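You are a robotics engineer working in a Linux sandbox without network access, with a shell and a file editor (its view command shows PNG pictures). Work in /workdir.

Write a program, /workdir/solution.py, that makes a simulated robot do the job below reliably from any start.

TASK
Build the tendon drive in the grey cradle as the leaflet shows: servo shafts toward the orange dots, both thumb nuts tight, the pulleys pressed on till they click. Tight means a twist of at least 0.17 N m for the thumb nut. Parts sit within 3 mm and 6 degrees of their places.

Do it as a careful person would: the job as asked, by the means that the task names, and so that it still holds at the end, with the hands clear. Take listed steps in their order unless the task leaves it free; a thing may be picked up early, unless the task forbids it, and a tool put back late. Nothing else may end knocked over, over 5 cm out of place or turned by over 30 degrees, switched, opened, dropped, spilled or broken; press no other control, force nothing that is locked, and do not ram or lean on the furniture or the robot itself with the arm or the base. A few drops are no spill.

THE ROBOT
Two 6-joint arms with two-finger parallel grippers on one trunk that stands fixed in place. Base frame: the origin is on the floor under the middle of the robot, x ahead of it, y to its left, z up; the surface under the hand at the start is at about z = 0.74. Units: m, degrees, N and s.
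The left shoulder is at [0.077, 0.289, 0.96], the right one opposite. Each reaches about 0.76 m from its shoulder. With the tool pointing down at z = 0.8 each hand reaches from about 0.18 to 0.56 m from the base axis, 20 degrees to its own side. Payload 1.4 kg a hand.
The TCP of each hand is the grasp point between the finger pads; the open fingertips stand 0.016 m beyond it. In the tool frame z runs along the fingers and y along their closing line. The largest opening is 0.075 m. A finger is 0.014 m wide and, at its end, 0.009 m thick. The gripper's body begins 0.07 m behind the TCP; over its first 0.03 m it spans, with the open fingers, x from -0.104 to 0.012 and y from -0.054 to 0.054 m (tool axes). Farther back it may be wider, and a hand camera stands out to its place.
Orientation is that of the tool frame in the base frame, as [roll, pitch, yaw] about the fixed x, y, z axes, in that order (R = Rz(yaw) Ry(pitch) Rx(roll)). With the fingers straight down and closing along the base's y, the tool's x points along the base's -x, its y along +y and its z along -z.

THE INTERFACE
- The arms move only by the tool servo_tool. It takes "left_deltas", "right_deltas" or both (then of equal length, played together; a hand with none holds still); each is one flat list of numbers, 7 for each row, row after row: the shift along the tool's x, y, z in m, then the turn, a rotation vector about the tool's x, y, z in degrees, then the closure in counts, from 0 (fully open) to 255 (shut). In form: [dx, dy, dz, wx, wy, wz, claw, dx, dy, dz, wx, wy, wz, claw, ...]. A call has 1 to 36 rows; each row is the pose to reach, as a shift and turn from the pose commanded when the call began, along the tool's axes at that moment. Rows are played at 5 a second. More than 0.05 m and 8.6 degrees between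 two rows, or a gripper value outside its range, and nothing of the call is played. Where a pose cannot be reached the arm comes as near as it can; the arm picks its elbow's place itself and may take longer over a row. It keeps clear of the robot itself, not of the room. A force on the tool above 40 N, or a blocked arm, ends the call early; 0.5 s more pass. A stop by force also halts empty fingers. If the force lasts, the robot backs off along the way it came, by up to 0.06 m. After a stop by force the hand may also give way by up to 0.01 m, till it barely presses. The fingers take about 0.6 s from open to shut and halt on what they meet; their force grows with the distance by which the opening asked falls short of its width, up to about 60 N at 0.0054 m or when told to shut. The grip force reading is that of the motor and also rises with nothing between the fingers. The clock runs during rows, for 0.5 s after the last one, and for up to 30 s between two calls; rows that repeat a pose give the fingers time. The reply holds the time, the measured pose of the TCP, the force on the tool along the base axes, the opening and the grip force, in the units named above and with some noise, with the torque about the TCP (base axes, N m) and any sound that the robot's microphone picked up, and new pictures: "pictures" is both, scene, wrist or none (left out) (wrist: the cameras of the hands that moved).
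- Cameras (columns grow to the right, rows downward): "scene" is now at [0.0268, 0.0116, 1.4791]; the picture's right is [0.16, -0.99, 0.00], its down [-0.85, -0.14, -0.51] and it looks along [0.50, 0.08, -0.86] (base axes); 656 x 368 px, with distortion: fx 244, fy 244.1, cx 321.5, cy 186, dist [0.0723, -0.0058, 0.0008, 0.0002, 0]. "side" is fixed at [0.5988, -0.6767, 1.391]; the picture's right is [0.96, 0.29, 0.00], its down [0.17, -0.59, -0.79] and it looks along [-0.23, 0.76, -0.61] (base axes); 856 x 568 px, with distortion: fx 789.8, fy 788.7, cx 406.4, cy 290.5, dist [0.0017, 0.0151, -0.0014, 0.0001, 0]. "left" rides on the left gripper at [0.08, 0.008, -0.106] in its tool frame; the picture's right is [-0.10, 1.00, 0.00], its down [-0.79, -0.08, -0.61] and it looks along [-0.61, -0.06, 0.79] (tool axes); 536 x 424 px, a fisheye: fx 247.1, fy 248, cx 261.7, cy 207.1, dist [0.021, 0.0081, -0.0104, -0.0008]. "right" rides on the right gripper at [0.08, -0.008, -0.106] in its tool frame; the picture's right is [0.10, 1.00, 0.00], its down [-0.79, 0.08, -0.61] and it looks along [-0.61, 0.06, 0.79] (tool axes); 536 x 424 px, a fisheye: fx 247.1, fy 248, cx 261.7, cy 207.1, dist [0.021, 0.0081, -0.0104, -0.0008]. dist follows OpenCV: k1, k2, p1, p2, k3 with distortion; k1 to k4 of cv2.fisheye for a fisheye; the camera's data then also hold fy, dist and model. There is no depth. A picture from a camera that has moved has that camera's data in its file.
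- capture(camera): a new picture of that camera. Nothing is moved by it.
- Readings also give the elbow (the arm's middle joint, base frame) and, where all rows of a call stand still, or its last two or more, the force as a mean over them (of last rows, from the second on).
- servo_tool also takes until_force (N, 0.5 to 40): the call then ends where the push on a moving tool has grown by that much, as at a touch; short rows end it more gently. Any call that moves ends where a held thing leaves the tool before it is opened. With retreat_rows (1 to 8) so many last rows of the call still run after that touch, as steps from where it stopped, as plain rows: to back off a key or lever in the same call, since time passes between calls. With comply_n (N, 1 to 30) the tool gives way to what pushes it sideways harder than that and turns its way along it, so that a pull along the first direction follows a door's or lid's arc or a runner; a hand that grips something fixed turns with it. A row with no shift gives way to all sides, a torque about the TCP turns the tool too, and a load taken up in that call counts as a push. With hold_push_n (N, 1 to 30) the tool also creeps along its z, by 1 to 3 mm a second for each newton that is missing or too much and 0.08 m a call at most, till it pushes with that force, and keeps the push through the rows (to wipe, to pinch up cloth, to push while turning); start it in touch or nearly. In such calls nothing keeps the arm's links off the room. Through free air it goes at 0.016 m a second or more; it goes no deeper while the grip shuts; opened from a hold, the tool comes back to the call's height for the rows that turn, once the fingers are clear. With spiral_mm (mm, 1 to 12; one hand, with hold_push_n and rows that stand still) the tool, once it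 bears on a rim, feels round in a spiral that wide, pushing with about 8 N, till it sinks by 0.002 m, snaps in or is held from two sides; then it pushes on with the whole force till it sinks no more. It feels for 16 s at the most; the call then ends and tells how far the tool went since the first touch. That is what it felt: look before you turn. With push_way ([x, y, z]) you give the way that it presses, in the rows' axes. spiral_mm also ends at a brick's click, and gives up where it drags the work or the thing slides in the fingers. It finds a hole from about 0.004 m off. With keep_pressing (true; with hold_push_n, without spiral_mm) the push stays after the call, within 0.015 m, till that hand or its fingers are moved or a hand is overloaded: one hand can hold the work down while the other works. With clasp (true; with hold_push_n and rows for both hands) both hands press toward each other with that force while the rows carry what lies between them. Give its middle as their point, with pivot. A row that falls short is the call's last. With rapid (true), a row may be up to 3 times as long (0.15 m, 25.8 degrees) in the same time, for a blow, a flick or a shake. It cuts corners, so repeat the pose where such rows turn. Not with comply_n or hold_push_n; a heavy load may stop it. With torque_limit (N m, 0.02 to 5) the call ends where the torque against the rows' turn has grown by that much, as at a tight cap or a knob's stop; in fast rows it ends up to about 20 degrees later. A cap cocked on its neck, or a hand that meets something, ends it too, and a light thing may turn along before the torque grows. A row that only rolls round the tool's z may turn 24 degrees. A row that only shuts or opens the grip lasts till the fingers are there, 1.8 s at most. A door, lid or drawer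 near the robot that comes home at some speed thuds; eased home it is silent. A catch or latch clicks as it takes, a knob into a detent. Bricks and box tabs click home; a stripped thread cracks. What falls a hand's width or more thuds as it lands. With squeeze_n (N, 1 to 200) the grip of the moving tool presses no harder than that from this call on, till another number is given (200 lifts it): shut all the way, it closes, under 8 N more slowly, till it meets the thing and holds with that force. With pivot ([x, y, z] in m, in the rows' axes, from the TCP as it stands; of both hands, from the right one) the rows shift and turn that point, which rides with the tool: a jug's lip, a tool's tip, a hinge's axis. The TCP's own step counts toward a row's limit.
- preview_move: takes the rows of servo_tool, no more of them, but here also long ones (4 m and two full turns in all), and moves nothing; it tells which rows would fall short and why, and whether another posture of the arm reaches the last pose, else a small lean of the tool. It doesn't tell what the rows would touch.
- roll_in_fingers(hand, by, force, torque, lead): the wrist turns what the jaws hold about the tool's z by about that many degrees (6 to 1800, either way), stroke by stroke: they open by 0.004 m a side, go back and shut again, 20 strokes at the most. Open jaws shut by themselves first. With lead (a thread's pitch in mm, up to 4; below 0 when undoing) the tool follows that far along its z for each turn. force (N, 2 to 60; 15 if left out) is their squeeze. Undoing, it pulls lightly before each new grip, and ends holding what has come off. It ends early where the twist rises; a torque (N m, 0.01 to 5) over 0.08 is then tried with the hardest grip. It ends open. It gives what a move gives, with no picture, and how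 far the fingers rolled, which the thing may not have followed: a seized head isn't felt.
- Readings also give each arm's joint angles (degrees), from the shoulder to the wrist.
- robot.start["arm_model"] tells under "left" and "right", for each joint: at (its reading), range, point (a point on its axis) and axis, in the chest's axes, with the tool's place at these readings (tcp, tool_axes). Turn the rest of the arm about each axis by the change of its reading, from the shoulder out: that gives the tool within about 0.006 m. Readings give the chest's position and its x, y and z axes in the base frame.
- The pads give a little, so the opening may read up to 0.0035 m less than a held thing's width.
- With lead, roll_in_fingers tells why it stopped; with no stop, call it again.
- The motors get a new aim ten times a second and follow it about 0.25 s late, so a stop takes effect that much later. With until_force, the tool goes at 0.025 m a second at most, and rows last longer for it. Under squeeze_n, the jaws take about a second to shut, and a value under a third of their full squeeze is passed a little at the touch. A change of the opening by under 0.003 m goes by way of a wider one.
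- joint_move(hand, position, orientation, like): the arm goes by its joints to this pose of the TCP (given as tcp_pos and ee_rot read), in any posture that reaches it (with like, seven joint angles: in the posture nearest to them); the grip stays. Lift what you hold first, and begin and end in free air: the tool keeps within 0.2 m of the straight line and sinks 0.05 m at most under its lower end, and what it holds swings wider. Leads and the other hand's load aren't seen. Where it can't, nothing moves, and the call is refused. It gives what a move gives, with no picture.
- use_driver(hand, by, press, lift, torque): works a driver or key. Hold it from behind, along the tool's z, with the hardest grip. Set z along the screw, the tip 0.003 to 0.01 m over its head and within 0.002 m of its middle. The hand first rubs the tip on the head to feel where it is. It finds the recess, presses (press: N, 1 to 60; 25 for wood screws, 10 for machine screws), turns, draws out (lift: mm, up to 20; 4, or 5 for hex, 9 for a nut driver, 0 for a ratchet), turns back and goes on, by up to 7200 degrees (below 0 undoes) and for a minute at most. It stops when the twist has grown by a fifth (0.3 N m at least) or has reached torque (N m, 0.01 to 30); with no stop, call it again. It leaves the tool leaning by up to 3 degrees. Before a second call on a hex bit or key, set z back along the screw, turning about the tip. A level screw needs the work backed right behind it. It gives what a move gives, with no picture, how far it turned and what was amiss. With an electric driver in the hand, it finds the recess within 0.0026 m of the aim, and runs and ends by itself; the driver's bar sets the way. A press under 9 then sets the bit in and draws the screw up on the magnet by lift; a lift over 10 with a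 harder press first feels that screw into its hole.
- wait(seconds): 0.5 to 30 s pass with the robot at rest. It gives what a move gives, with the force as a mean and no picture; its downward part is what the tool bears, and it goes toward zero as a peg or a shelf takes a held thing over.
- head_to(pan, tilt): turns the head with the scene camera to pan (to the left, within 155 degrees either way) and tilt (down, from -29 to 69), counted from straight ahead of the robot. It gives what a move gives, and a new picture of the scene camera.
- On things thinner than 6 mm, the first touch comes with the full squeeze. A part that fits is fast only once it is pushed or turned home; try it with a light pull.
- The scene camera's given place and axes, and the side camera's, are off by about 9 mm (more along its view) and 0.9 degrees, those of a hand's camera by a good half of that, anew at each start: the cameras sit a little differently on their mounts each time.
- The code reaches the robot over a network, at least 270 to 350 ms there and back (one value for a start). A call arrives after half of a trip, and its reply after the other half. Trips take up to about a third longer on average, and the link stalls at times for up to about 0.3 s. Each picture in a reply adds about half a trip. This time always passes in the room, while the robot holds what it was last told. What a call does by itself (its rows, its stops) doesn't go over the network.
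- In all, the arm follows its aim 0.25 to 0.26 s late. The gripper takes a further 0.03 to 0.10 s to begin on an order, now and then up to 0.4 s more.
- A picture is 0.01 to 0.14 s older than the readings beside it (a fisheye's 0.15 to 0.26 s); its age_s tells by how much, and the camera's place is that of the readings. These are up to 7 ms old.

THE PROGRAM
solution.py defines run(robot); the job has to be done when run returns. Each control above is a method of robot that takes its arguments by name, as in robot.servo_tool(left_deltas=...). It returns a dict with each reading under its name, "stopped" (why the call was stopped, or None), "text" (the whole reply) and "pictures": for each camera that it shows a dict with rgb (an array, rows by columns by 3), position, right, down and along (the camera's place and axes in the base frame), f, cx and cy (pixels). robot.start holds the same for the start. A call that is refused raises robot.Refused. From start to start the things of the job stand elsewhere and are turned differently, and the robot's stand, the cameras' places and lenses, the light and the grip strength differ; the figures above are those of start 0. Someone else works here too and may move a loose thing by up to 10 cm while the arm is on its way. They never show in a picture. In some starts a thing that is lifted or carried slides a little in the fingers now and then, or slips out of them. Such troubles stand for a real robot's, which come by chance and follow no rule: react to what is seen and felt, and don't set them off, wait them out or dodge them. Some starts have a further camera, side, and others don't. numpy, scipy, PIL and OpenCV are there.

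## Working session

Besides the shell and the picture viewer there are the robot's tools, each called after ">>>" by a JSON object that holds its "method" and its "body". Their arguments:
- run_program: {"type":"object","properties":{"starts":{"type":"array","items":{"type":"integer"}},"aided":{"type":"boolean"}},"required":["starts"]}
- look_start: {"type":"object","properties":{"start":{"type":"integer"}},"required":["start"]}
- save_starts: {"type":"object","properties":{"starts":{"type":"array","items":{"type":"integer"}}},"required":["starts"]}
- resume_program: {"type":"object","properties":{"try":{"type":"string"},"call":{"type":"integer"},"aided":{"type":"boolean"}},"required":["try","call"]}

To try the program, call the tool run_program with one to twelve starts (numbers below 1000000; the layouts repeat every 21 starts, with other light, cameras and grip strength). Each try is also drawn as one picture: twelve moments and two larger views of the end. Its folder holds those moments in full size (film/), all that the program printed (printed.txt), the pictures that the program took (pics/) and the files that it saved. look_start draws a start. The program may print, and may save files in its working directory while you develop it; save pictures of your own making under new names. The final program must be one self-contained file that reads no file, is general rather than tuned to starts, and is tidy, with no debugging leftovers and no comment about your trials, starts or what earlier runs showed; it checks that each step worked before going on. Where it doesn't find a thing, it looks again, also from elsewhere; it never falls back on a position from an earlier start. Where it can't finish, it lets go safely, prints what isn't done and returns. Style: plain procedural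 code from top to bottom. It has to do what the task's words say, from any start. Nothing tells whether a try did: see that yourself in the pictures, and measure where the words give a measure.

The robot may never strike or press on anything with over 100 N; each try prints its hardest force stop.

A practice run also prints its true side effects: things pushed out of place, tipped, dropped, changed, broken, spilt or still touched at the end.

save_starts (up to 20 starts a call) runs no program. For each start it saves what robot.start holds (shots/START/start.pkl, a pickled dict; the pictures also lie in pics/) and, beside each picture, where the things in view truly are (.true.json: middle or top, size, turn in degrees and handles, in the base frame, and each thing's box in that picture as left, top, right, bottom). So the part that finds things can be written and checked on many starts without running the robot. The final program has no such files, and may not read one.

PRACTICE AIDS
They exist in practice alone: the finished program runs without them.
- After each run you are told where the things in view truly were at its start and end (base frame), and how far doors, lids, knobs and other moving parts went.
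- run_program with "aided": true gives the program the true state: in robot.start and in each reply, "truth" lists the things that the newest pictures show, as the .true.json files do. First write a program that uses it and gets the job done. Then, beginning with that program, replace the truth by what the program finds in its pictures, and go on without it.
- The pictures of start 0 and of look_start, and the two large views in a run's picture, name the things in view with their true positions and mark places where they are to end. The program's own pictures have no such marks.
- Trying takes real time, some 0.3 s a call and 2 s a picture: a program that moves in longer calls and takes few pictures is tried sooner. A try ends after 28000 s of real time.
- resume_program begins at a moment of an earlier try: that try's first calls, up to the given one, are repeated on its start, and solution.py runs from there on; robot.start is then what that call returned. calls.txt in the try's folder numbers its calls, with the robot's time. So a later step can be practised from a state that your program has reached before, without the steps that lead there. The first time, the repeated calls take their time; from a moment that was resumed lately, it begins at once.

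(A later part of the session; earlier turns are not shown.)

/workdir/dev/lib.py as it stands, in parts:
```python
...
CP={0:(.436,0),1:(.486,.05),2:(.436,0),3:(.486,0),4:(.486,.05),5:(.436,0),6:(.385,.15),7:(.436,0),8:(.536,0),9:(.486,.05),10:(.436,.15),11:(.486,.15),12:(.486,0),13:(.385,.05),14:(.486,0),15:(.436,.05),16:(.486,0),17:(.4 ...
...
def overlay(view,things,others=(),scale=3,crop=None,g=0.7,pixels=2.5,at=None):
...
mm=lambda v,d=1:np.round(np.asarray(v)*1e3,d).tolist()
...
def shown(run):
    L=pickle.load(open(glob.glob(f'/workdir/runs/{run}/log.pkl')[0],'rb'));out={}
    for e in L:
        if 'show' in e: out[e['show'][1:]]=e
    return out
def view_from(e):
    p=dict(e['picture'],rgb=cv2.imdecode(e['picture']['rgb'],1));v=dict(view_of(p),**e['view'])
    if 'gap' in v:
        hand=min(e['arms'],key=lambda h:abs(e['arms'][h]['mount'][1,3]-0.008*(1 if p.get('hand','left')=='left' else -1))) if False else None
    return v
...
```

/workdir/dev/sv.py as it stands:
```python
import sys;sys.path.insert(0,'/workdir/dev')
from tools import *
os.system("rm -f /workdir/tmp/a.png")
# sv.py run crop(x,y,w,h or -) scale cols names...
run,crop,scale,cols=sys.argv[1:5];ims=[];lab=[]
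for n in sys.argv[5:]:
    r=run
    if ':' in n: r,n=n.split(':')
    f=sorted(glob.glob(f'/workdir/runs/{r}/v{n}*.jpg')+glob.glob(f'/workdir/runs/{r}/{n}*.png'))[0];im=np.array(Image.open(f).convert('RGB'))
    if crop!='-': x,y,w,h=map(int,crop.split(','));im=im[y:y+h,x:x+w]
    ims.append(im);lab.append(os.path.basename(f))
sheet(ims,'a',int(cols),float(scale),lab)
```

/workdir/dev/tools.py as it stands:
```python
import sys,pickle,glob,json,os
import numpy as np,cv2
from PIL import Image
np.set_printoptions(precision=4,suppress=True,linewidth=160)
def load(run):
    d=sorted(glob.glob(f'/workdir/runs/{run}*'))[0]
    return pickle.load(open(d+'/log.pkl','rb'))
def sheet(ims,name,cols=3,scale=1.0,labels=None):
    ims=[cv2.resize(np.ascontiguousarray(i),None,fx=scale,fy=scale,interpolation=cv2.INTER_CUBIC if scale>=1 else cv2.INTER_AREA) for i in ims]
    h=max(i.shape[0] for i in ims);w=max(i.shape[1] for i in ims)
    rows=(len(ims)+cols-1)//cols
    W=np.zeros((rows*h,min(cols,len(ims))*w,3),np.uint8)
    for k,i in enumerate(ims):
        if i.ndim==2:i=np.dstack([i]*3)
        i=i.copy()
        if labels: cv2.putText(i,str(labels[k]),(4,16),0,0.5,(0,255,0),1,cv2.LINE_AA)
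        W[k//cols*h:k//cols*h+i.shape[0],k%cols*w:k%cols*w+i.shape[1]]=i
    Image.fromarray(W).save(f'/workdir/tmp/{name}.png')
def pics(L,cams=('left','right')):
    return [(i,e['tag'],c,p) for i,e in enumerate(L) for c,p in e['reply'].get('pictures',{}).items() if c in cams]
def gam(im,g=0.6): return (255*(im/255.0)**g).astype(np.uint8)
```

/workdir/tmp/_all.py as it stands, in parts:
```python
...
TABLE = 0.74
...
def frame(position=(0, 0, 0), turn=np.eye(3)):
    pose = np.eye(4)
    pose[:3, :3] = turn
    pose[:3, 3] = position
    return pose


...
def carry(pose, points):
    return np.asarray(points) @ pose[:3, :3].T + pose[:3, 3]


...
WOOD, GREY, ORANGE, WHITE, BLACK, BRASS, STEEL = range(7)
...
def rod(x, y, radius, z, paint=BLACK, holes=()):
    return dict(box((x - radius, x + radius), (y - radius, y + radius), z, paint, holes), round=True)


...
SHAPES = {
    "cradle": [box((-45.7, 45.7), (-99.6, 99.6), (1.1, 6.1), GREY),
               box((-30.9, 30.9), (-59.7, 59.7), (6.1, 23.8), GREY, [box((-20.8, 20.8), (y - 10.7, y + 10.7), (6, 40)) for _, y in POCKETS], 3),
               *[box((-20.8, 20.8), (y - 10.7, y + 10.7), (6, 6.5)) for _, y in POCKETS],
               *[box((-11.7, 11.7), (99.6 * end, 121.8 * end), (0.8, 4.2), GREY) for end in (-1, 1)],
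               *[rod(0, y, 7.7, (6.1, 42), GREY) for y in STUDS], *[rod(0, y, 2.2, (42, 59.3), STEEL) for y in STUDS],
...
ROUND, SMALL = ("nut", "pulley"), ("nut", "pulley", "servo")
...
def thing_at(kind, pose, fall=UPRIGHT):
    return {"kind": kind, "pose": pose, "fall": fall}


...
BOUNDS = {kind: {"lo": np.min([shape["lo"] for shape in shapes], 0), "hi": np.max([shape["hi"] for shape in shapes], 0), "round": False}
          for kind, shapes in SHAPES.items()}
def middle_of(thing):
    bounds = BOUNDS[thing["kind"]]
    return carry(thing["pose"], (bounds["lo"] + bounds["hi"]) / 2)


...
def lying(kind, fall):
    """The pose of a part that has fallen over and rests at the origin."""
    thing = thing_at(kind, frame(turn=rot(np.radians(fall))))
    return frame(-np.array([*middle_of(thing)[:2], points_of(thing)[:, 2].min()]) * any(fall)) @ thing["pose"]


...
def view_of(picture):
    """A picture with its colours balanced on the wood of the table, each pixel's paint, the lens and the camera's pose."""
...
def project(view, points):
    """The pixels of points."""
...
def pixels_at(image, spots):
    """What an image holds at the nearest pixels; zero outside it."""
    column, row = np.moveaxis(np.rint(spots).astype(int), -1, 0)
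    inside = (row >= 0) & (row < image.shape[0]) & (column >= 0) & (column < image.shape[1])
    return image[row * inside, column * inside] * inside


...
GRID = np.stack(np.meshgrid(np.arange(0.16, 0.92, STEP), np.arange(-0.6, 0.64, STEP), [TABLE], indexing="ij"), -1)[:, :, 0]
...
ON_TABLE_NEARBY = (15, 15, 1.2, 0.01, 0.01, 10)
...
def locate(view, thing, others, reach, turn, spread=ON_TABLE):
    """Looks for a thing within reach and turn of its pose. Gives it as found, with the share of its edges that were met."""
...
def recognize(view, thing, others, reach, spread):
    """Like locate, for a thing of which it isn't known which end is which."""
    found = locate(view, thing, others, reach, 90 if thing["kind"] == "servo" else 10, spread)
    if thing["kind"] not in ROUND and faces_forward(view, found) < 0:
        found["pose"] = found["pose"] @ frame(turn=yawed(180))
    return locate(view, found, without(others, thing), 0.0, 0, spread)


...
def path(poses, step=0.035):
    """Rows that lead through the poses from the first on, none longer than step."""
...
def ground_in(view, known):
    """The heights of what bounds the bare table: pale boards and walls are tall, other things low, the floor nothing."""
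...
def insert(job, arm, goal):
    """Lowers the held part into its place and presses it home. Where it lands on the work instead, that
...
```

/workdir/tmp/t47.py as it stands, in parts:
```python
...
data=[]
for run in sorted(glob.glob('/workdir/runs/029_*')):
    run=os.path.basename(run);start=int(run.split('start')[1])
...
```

```bash
cd /workdir && sed -i "s#for run in sorted(glob.glob('/workdir/runs/029_\*')):#for run in sorted(os.path.dirname(f) for f in glob.glob('/workdir/runs/029_*/log.pkl')):#" tmp/t47.py && python3 tmp/t47.py
```

```text
Counter({('pulley', 'inspect', 0): 11, ('pulley', 'inspect', 1): 11, ('nut', 'inspect', 0): 11, ('nut', 'above', 0): 11, ('pulley', 'above', 0): 10, ('nut', 'inspect', 1): 10, ('pulley', 'above', 1): 8, ('nut', 'inspect', 2): 8, ('nut', 'above', 1): 7, ('pulley', 'inspect', 2): 6, ('nut', 'above', 2): 6, ('pulley', 'sweep', 1): 6, ('pulley', 'above', 2): 5, ('nut', 'sweep', 2): 1})
```

View /workdir/tmp/a.png

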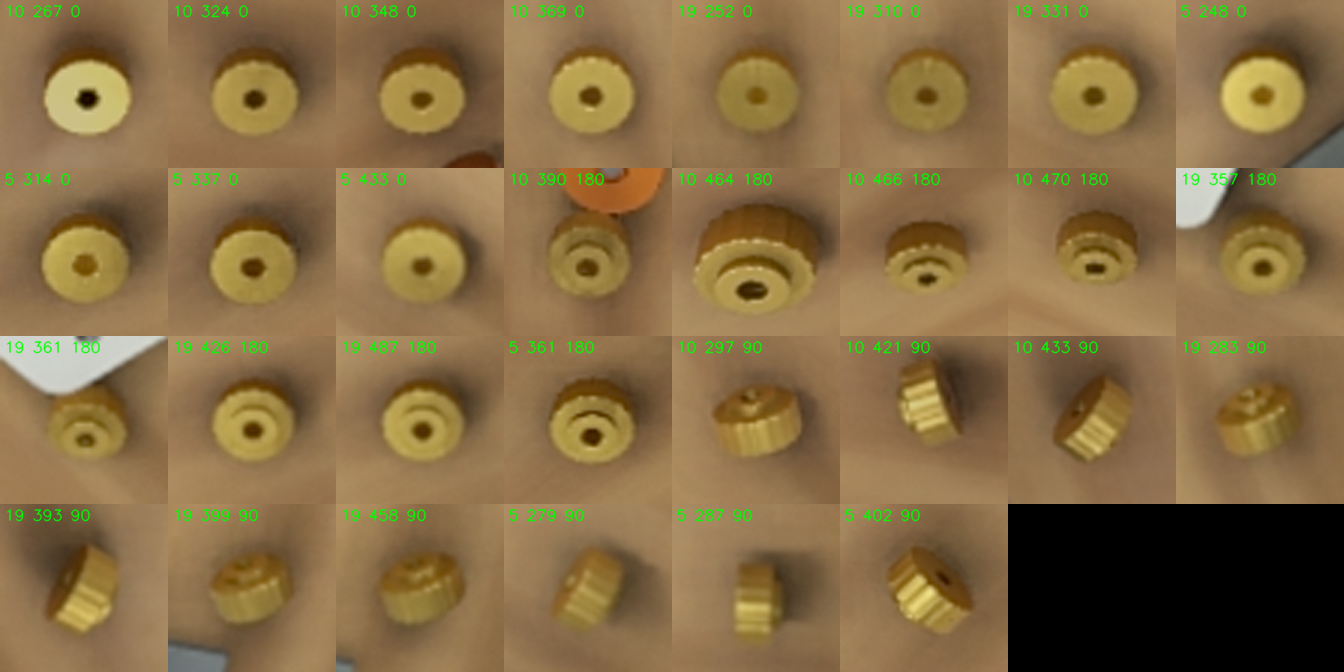

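View /workdir/tmp/b.png

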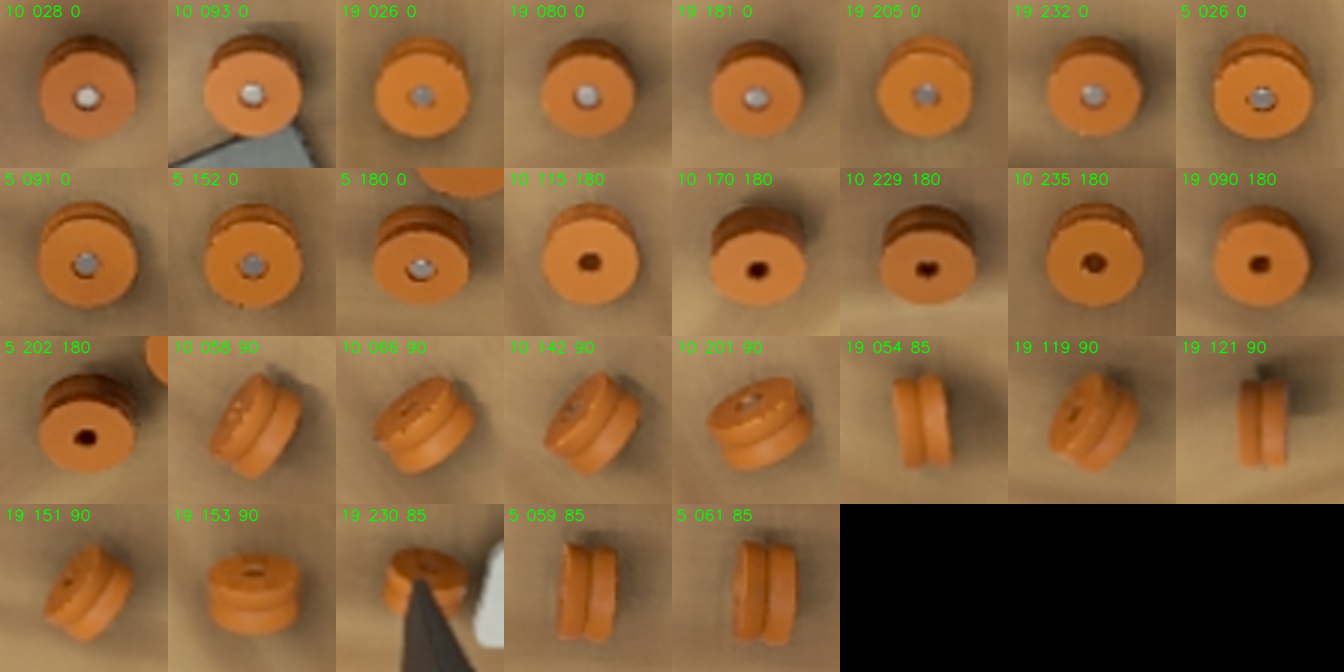

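```bash
cd /workdir && sed -n '/^433 /,$p' runs/029_start10/notes.txt | grep -v settled | cut -c1-170 | head -60; python3 dev/sv.py 029_start10 - 0.5 3 $(ls runs/029_start10 | grep -E "^v4(4[5-9]|5[0-8]|8|9).*(load|down)" | cut -c2-4) 462
```

```text
433 1166s     lies [0.29, 0.75, 0.25]
433 1166s   inspect 0.75 [ 2.3 -4.7  5.6] 139 (0, 90, 0)
433 1166s MOVE nut(0,90,0) [324.  32.] -59 left tilt 46 width 24.4 -> None [256. 329.] -90 cost 2.6
435 1190s   sight 0.75 [ 1.4 -1.1  0. ] ERR [-0.6  0.1 -0.8] true [-111.  -104.     6.5] tilt 90
438 1196s     table 0.6 [-1.1, 3.1, 7.9]
440 1198s   sight 0.7 0.61 [ 1.  -3.   0.2] [-0.3  0.1  0.2] ERR [-1.6  1.3 -0.6] true [-111.  -104.     6.5] tilt 90
442 1201s   gripped 23.9 24.4 26.0 [-0.5 -1.3 -0.5]
443 1203s CHECKPOINT held
446 1212s     load [0.62, 0.6, 0.61, 0.5] [1.2 0.1 0.1] [-0.  0.  0.] gap 23.8 ERR [ 0.2  0.5 -0. ] true [-185.   187.    56.5] tilt 11
449 1218s   set down [ 1.3  4.8 -0.9]
453 1223s CHECKPOINT nut
457 1233s survey [('pl', 550.0, 131.0, 0.98), ('re', 550.0, 131.0, 0), ('se', 355.0, 142.0, 0.92), ('se', 308.0, 185.0, 0.9), ('se', 464.0, 318.0, 0.75), ('pu', 400.0, -1
458 1239s survey [('pl', 550.0, 131.0, 0.97), ('re', 550.0, 131.0, 0), ('se', 308.0, 185.0, 0.98), ('se', 355.0, 142.0, 0.93), ('se', 464.0, 318.0, 0.81), ('pu', 400.0, -
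459 1244s survey [('pl', 550.0, 131.0, 0.99), ('re', 550.0, 131.0, 0), ('se', 308.0, 185.0, 0.96), ('se', 356.0, 142.0, 0.95), ('se', 464.0, 318.0, 0.82), ('pu', 401.0, -
460 1250s survey [('pl', 550.0, 131.0, 0.99), ('re', 550.0, 131.0, 0), ('se', 308.0, 185.0, 0.93), ('se', 356.0, 142.0, 0.91), ('se', 464.0, 318.0, 0.77), ('pu', 400.0, -
464 1266s     lies [0.27, 0.21, 0.27]
464 1266s   sweep [736.  12.] 0.27 [727.   9.] (0, 0, 0)
464 1266s     lies [0.99, 0.61, 0.85]
464 1266s   sweep [736.  12.] 0.99 [625. -23.] (0, 0, 0)
464 1266s MOVE nut [622. -19.] 0 left tilt 45 width 24.4 -> None [384. 328.] -60 cost 14.5
466 1297s     lies [0.96, 0.53, 1.0]
466 1297s   inspect 0.96 [-0.5 -4.7  0. ] 0 (0, 0, 0)
466 1297s MOVE nut [622. -23.] 0 right tilt 40 width 24.4 -> None [288.  72.] 100 cost 14.1
470 1335s     lies [0.91, 0.6, 0.98]
470 1335s   inspect 0.98 [-1.2  4.5  0. ] 180 (0, 180, 0)
470 1335s MOVE nut(0,180,0) [621. -19.] -180 right tilt 43 width 24.4 -> None [259. -30.] 120 cost 7.4
472 1354s   sight 0.98 [-0.  -0.4 -0. ] ERR [-0.8 -2.2  0.8] true [ 189.  -151.    -0.5] tilt 180
476 1362s     table -2.2 [1.8, 0.2, 3.9]
478 1365s   sight 0.54 0.53 [1.  2.  0.1] [-0.6 -0.2  0.3] ERR [ 0.6 -1.3  1.1] true [ 189.  -151.    -0.5] tilt 180
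482 1370s   gripped 23.5 24.4 33.9 [-0.2 -1.1  0.1]
483 1372s CHECKPOINT held
486 1381s     load [0.58, 0.54, 0.57, 0.61] [ 1.5  0.1 -0.2] [-0.   0.1  0.1] gap 23.4 ERR [-4.1 -1.8  2. ] true [-170.  -167.    58.5] tilt 101
489 1386s   set down [-0.8 -0.1  2.6]Traceback (most recent call last):
  File "/workdir/dev/sv.py", line 9, in <module>
    f=sorted(glob.glob(f'/workdir/runs/{r}/v{n}*.jpg')+glob.glob(f'/workdir/runs/{r}/{n}*.png'))[0];im=np.array(Image.open(f).convert('RGB'))
      ~~~~~~~~~~~~~~~~~~~~~~~~~~~~~~~~~~~~~~~~~~~~~~~~~~~~~~~~~~~~~~~~~~~~~~~~~~~~~~~~~~~~~~~~~~^^^
IndexError: list index out of range
```

View /workdir/tmp/a.png

```text
The path /workdir/tmp/a.png does not exist. Please provide a valid path.
```

```bash
cd /workdir && ls runs/029_start10 | grep -E "^v4[4-9]" | tr '\n' ' '; python3 dev/sv.py 029_start10 - 0.5 3 446 453 486 493 457
```

```text
v440_close.jpg v446_load.jpg v453_down.jpg v457_survey.jpg v458_survey.jpg v459_survey.jpg v460_survey.jpg v464_sweep.jpg v466_inspect.jpg v470_inspect.jpg v472_above.jpg v478_close.jpg v486_load.jpg v493_down.jpg 
```

View /workdir/tmp/a.png

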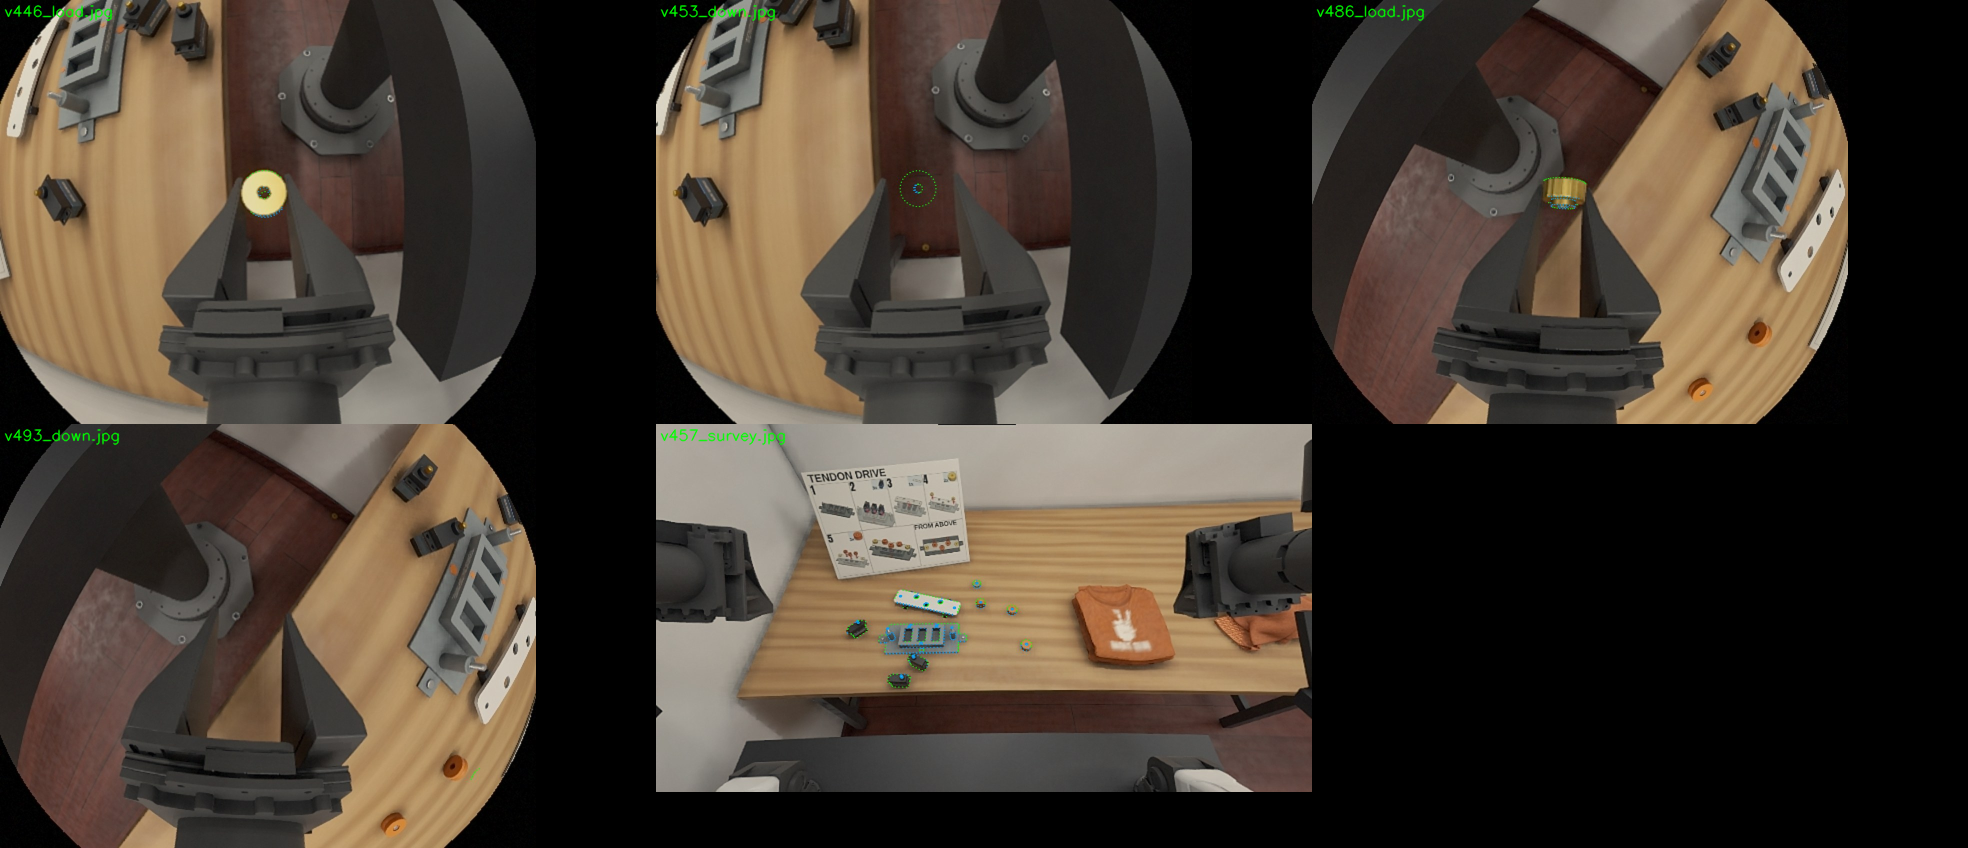

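```bash
cd /workdir && cat > tmp/t48.py <<'EOF'
import sys;sys.path.insert(0,'/workdir/dev')
from lib import *
ims=[];lab=[]
for s in range(21):
    st=pickle.load(open(f'/workdir/shots/{s}/start.pkl','rb'))
    cam='side' if 'side' in st['pictures'] and 0 else 'scene'
    v=view_of(st['pictures'][cam])
    G=np.stack(np.meshgrid(np.arange(0.8,0.1,-0.004),np.arange(0.64,-0.6,-0.004),[TABLE],indexing='ij'),-1)[:,:,0]
    im=cv2.remap(v['rgb'],project(v,G).astype(np.float32),None,cv2.INTER_LINEAR)
    im=np.clip(im,0,255).astype(np.uint8).copy()
    for dx,c in ((-0.11,(0,255,0)),(-0.165,(255,0,0))):
        r=int((0.8-(CP[s][0]+dx))/0.004);im[r,::3]=c
    ims.append(im);lab.append(str(s))
sheet(ims,'a',5,1.2,lab)
EOF
python3 tmp/t48.py
```

```text
(no output)
```

View /workdir/tmp/a.png

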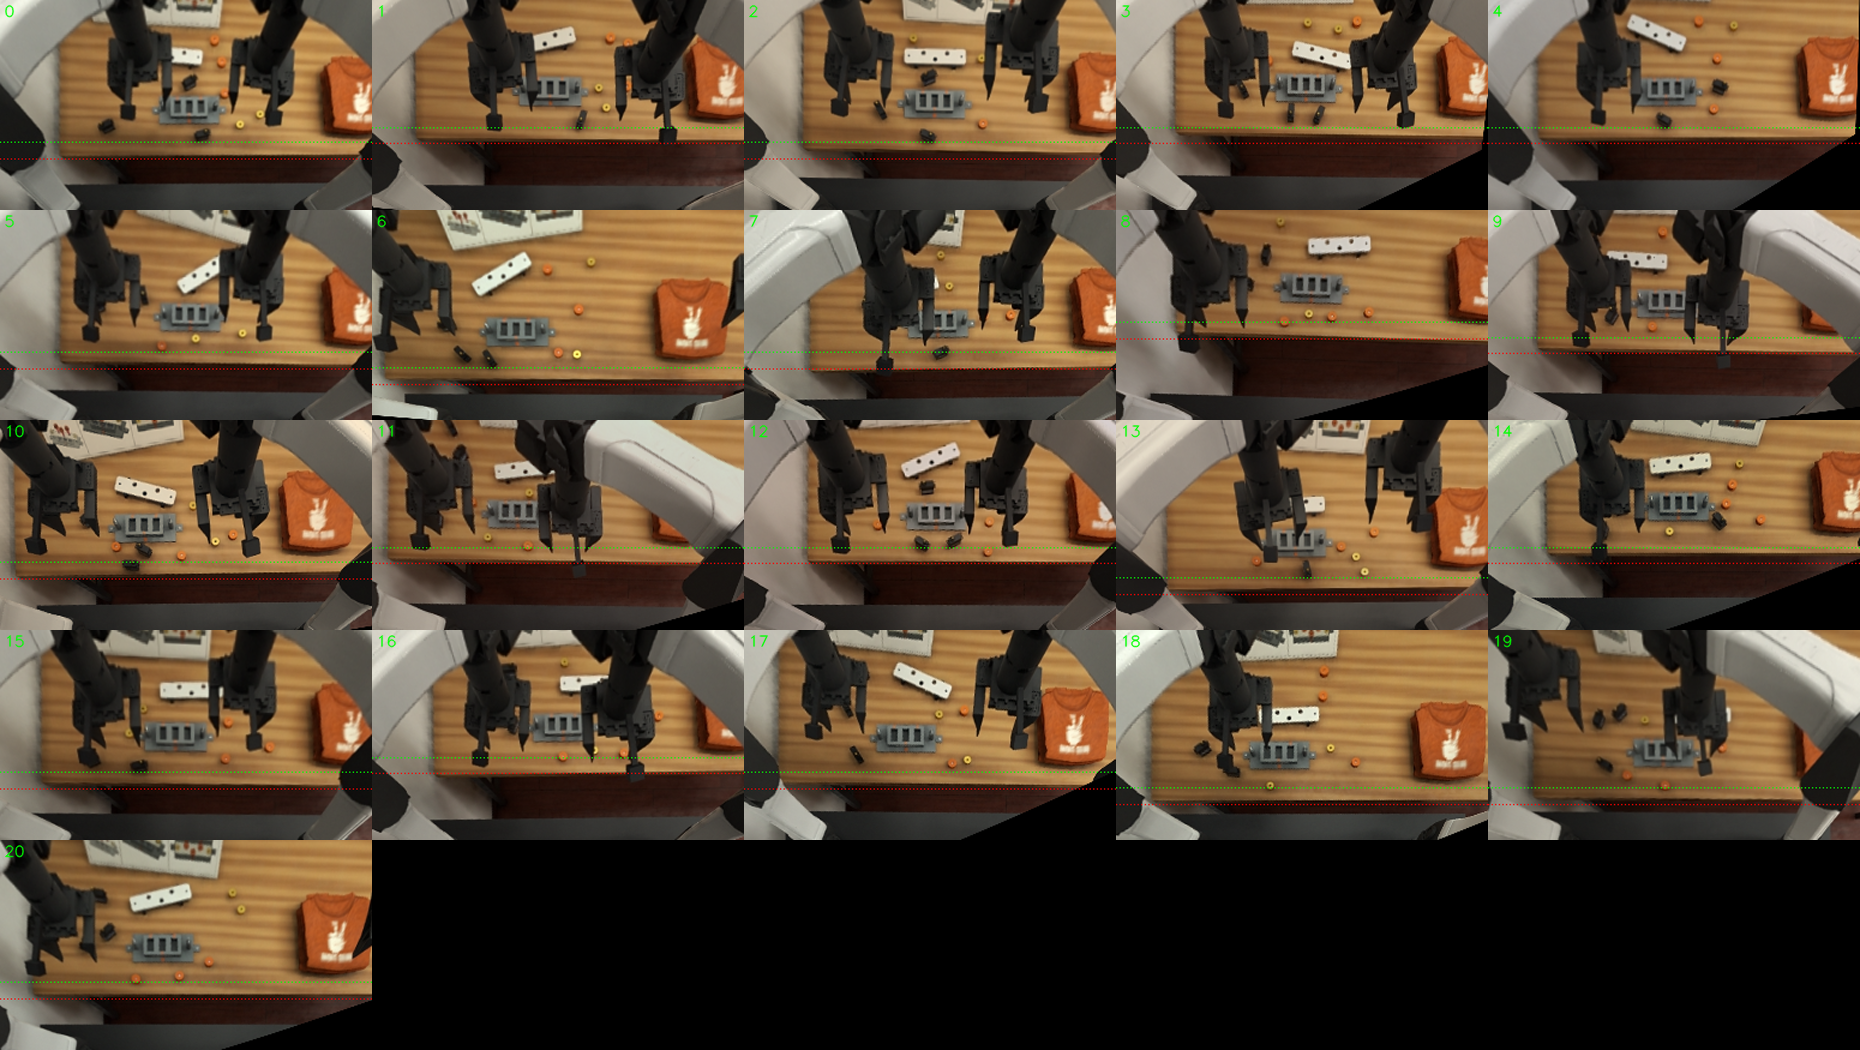

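```bash
cd /workdir && cat > tmp/t49.py <<'EOF'
import sys;sys.path.insert(0,'/workdir/dev')
from lib import *
ims=[];lab=[]
col=np.array([[165,120,70],[113,118,116],[255,80,0],[255,255,255],[0,0,0],[255,255,0],[0,0,255]],np.uint8)
for run,names in (('029_start10',('425_survey','429_survey','457_survey','460_survey')),('029_start19',(None,))):
    S=shown(run)
    ks=[k for k in S if k.endswith('survey')]
    for k in (ks[0],ks[-12],ks[-6],ks[-2],ks[-1]):
        e=S[k];v=view_from(e)
        paint=pixels_at(v['paint'],project(v,GRID))
        g=ground_in(v,[t for t in e['things'] if t['kind'] in('cradle','plate','rest')])
        a=col[paint][::-1,::-1];b=np.dstack([(g>0)*255,(g>0.001)*255,(g>0.05)*255]).astype(np.uint8)[::-1,::-1]
        ims.append(np.vstack([a,b]));lab.append(k)
sheet(ims,'a',5,1.2,lab)
EOF
python3 tmp/t49.py
```

```text
(no output)
```

View /workdir/tmp/a.png

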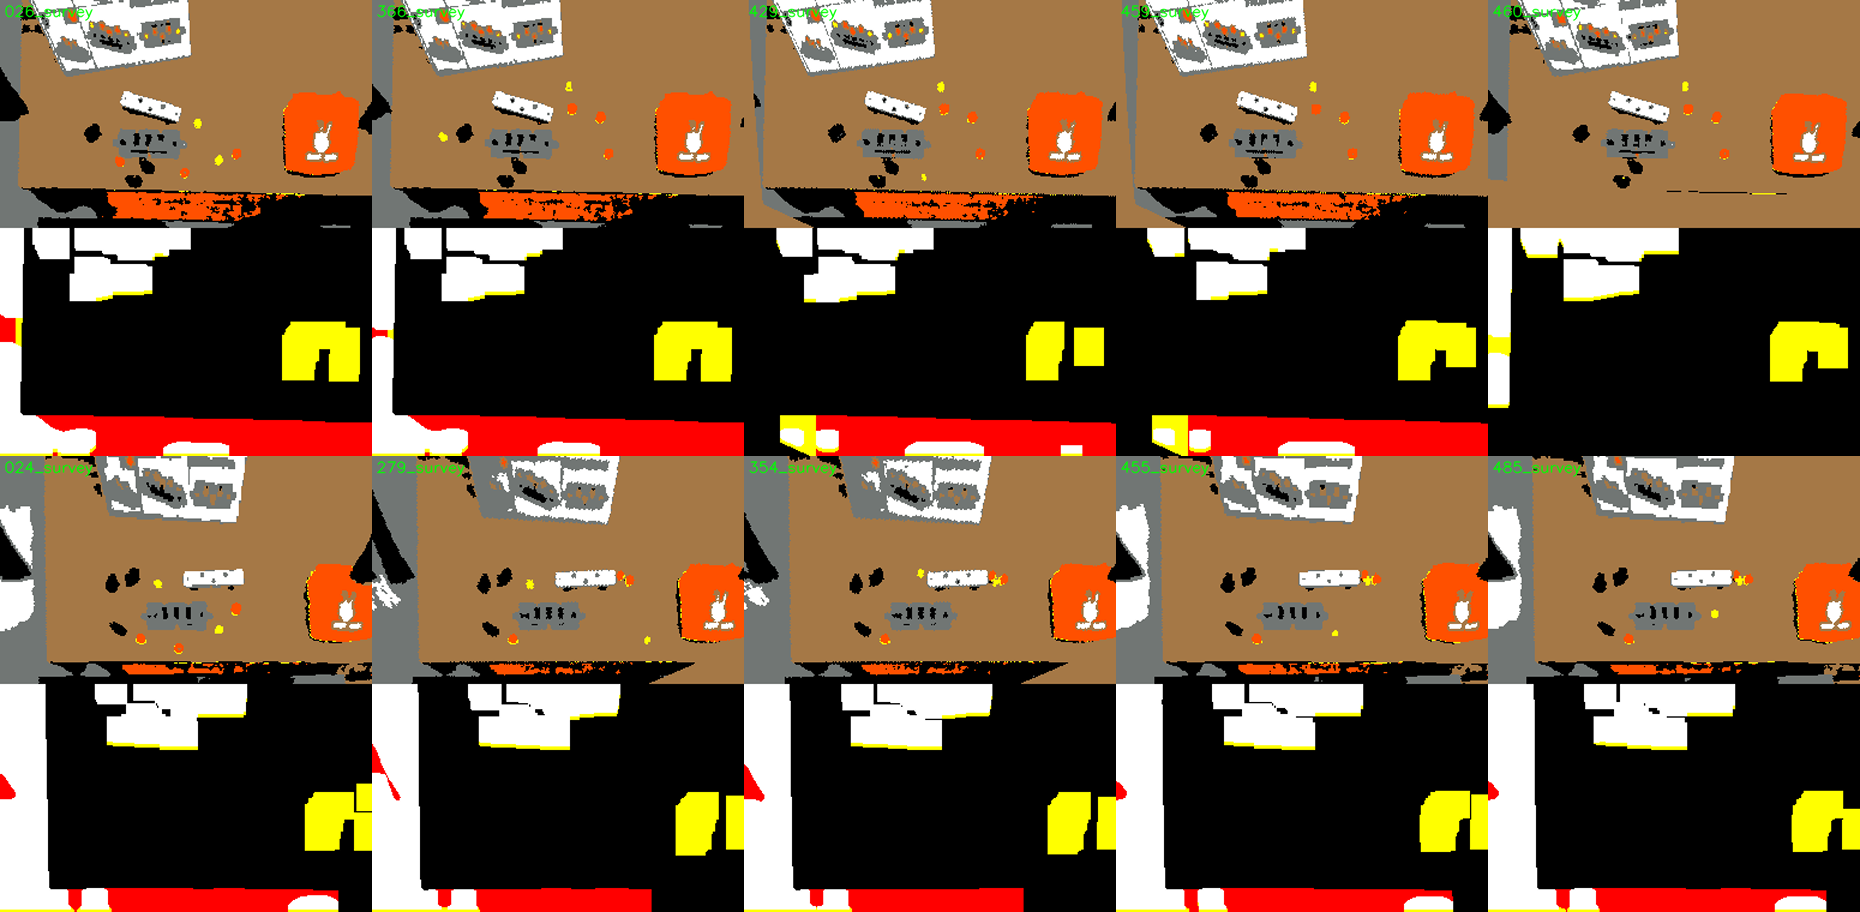

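```bash
cd /workdir && cat > tmp/t50.py <<'EOF'
import sys;sys.path.insert(0,'/workdir/dev')
from lib import *
note=lambda *a:None
data=[d for d in pickle.load(open('/workdir/tmp/round.pkl','rb')) if round(d['tilt']/90)!=1 and not d['name'].endswith('above')]
for run in sorted(os.path.basename(os.path.dirname(f)) for f in glob.glob('/workdir/runs/02[2468]_*/log.pkl')):
    for name,e in shown(run).items():
        if name.endswith(('inspect','sweep')) and e['things'][0]['kind'] in ROUND and e['things'][0]['share']>0.6 and not any(e['things'][0]['fall']):
            data.append(dict(run=run,name=name,e=e,tilt=0,kind=e['things'][0]['kind']))
out=[]
for d in data:
    v=view_from(d['e']);th=d['e']['things'][0]
    spot=frame([*middle_of(th)[:2],TABLE])
    up=recognize(v,thing_at(d['kind'],spot),d['e']['others'],0.02,ON_TABLE_NEARBY)
    fl=locate(v,thing_at(d['kind'],spot@lying(d['kind'],(0,180,0)),(0,180,0)),d['e']['others'],0.035,180)
    u=project(v,middle_of(th)).astype(int)
    out.append(dict(run=d['run'],name=d['name'],tilt=d['tilt'],kind=d['kind'],up=up,fl=fl,view=dict(rgb=v['rgb'].astype(np.float16),pose=v['pose'],lens=v['lens'])))
pickle.dump(out,open('/workdir/tmp/flat.pkl','wb'));print(len(out))
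EOF
python3 tmp/t50.py
cat > tmp/t51.py <<'EOF'
import sys;sys.path.insert(0,'/workdir/dev')
from lib import *
D=pickle.load(open('/workdir/tmp/flat.pkl','rb'))
def samp(v,p): return cv2.remap(v['rgb'].astype(np.float32),project(v,p).astype(np.float32),None,cv2.INTER_LINEAR)
res={}
for d in D:
    v=d['view'];th=d['up']
    top=carry(th['pose'],[0,0,BOUNDS[d['kind']]['hi'][2]])
    toward=np.arctan2(*(v['pose'][:3,3]-top)[1::-1])
    a=toward+np.radians(np.arange(-40,41,10));r=np.arange(0,0.0111,0.0005)
    p=top+r[:,None,None]*np.stack([np.cos(a),np.sin(a),0*a],-1)
    c=samp(v,p).mean(1)
    if d['kind']=='pulley': val=c[:3,2].mean()/c[14:20,0].mean()
    else:
        g=c[:,1];seg=g[10:22]
        val=max(min(seg[:k].max(),seg[k+1:].max())/seg[k] for k in range(1,len(seg)-1))
    res.setdefault((d['kind'],d['tilt']>90),[]).append((round(float(val),2),round(d['up']['share']-d['fl']['share'],2),d['run'][:3]+'_'+d['run'][9:],d['name'][:3]))
for k,x in res.items():
    x.sort();print(k,len(x),[y[0] for y in x]);print('   ',x[:3],x[-3:]);print('   share diff',np.round(np.percentile([y[1] for y in x],[0,10,50,90,100]),2))
EOF
python3 tmp/t51.py
```

```text
Traceback (most recent call last):
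  File "/workdir/tmp/t50.py", line 7, in <module>
    if name.endswith(('inspect','sweep')) and e['things'][0]['kind'] in ROUND and e['things'][0]['share']>0.6 and not any(e['things'][0]['fall']):
                                                                                                                          ~~~~~~~~~~~~~~^^^^^^^^
KeyError: 'fall'
Traceback (most recent call last):
  File "/workdir/tmp/t51.py", line 3, in <module>
    D=pickle.load(open('/workdir/tmp/flat.pkl','rb'))
                  ~~~~^^^^^^^^^^^^^^^^^^^^^^^^^^^^^^
FileNotFoundError: [Errno 2] No such file or directory: '/workdir/tmp/flat.pkl'
```

```bash
cd /workdir && sed -i "s/not any(e\['things'\]\[0\]\['fall'\])/not any(e['things'][0].get('fall',(0,)))/" tmp/t50.py && python3 tmp/t50.py && python3 tmp/t51.py
```

```text
173
('pulley', False) 62 [0.45, 0.45, 0.46, 0.46, 0.47, 0.47, 0.47, 0.48, 0.48, 0.48, 0.48, 0.48, 0.48, 0.48, 0.49, 0.49, 0.49, 0.5, 0.5, 0.51, 0.52, 0.52, 0.53, 0.55, 0.55, 0.56, 0.56, 0.57, 0.57, 0.57, 0.57, 0.58, 0.58, 0.58, 0.58, 0.58, 0.58, 0.59, 0.59, 0.6, 0.6, 0.6, 0.61, 0.61, 0.61, 0.65, 0.65, 0.68, 0.69, 0.7, 0.71, 0.72, 0.74, 0.74, 0.75, 0.77, 0.78, 0.82, 0.88, 0.91, 1.17, 1.22]
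    [(0.45, np.float64(0.03), '029_19', '205'), (0.45, np.float64(0.03), '029_5', '152'), (0.46, np.float64(-0.05), '028_60', '447')] [(0.91, np.float64(0.05), '029_10', '028'), (1.17, np.float64(0.05), '026_46', '653'), (1.22, np.float64(0.04), '024_21', '583')]
   share diff [-0.09 -0.01  0.01  0.04  0.07]
('pulley', True) 6 [0.0, 0.0, 0.0, 0.0, 0.02, 0.02]
    [(0.0, np.float64(-0.14), '029_10', '229'), (0.0, np.float64(-0.08), '029_19', '090'), (0.0, np.float64(-0.07), '029_10', '170')] [(0.0, np.float64(-0.07), '029_5', '202'), (0.02, np.float64(-0.13), '029_10', '235'), (0.02, np.float64(-0.06), '029_10', '115')]
   share diff [-0.14 -0.14 -0.08 -0.06 -0.06]
('nut', False) 96 [0.99, 0.99, 1.0, 1.0, 1.0, 1.0, 1.0, 1.0, 1.0, 1.0, 1.0, 1.0, 1.0, 1.0, 1.0, 1.0, 1.0, 1.0, 1.0, 1.0, 1.0, 1.0, 1.0, 1.0, 1.0, 1.0, 1.0, 1.0, 1.0, 1.0, 1.0, 1.0, 1.0, 1.0, 1.0, 1.0, 1.0, 1.0, 1.0, 1.0, 1.0, 1.0, 1.0, 1.0, 1.0, 1.0, 1.0, 1.0, 1.0, 1.0, 1.0, 1.0, 1.0, 1.0, 1.0, 1.0, 1.01, 1.01, 1.01, 1.01, 1.01, 1.01, 1.01, 1.01, 1.01, 1.01, 1.01, 1.01, 1.01, 1.01, 1.01, 1.01, 1.01, 1.01, 1.01, 1.01, 1.01, 1.01, 1.01, 1.01, 1.01, 1.02, 1.02, 1.02, 1.02, 1.02, 1.02, 1.02, 1.02, 1.03, 1.03, 1.03, 1.03, 1.03, 1.04, 1.05]
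    [(0.99, np.float64(0.08), '028_71', '329'), (0.99, np.float64(0.11), '022_18', '217'), (1.0, np.float64(0.06), '029_5', '248')] [(1.03, np.float64(0.16), '028_79', '312'), (1.04, np.float64(0.08), '026_51', '275'), (1.05, np.float64(0.14), '026_45', '409')]
   share diff [0.06 0.1  0.13 0.18 0.25]
('nut', True) 9 [1.09, 1.14, 1.16, 1.36, 1.37, 1.41, 1.42, 1.47, 2.3]
    [(1.09, np.float64(-0.09), '029_19', '361'), (1.14, np.float64(-0.24), '029_10', '470'), (1.16, np.float64(-0.03), '029_10', '466')] [(1.42, np.float64(-0.21), '029_10', '390'), (1.47, np.float64(-0.04), '029_19', '487'), (2.3, np.float64(-0.11), '029_5', '361')]
   share diff [-0.24 -0.22 -0.07  0.    0.14]
```

```bash
cd /workdir && cat > tmp/t52.py <<'EOF'
import sys;sys.path.insert(0,'/workdir/dev')
from lib import *
note=lambda *a:None
data=[d for d in pickle.load(open('/workdir/tmp/round.pkl','rb')) if d['kind']=='pulley' and not d['name'].endswith('above')]
for d in data: d['v']=view_from(d['e'])
scr=rod(0, 0, 2.9, (13.9, 14.1), STEEL)
variants={'now':SHAPES['pulley'],'z0':[rod(0,0,14.05,(0,14.05),ORANGE),scr],'z.7':[rod(0,0,14.05,(0.7,14.05),ORANGE),scr],
 'groove':[rod(0,0,14.05,(0.7,5.5),ORANGE),rod(0,0,11.5,(5.5,8.5),ORANGE),rod(0,0,14.05,(8.5,14.05),ORANGE),scr]}
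ims=[]
for name,sh in variants.items():
    SHAPES['pulley']=sh;BOUNDS['pulley']['lo'][2]=sh[0]['lo'][2]
    e=[];u=[];p=[]
    for d in data:
        v=d['v'];th=d['e']['things'][0];spot=frame([*middle_of(th)[:2],TABLE])
        if round(d['tilt']/90)==1:
            f=locate(v,thing_at('pulley',spot@lying('pulley',(0,90,0)),(0,90,0)),d['e']['others'],0.035,180);e.append(round(f['share'],2))
            if name=='now': ims.append(overlay(v,[f],crop=(200,200),scale=4))
        elif d['tilt']<5:
            f=recognize(v,thing_at('pulley',spot),d['e']['others'],0.02,ON_TABLE_NEARBY);u.append(round(f['share'],2));p.append(mm(f['pose'][2,3]-TABLE))
    print(name,np.array(e),np.mean(e).round(2),np.array(u),p)
sheet(ims,'a',6,1,['']*len(ims))
EOF
python3 tmp/t52.py
```

```text
now [0.7  0.77 0.74 0.82 0.73 0.71 0.76 0.75 0.93 0.63 0.46 0.58 0.79 0.48 0.59 0.56 0.54] 0.68 [0.96 0.9  0.83 0.98 0.98 0.96 0.85 0.9  0.86 0.99 0.96] [0.0, 0.0, 0.0, 0.0, 0.0, 0.0, 0.0, 0.0, -0.0, 0.0, -0.0]
z0 [0.73 0.85 0.82 0.93 0.72 0.66 0.68 0.81 0.91 0.62 0.63 0.62 0.83 0.64 0.53 0.65 0.67] 0.72 [0.96 0.93 0.95 0.94 0.98 0.93 0.84 0.82 0.94 0.99 0.93] [0.0, 0.0, 0.0, 0.0, 0.0, 0.0, 0.0, 0.0, -0.0, 0.0, 0.0]
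z.7 [0.76 0.87 0.83 0.93 0.7  0.67 0.71 0.86 0.91 0.64 0.51 0.57 0.89 0.49 0.65 0.61 0.65] 0.72 [0.96 0.89 0.93 0.96 0.98 0.92 0.84 0.91 0.89 1.   0.96] [0.0, 0.0, 0.0, 0.0, 0.0, 0.0, 0.0, 0.0, -0.0, 0.0, 0.0]
groove [0.55 0.69 0.69 0.84 0.69 0.62 0.71 0.69 0.8  0.54 0.35 0.51 0.79 0.41 0.62 0.52 0.59] 0.62 [0.86 0.79 0.84 0.88 0.91 0.89 0.79 0.9  0.89 0.95 0.91] [0.0, -0.0, 0.0, -0.0, 0.0, 0.0, -0.0, 0.0, -0.0, 0.0, 0.0]
```

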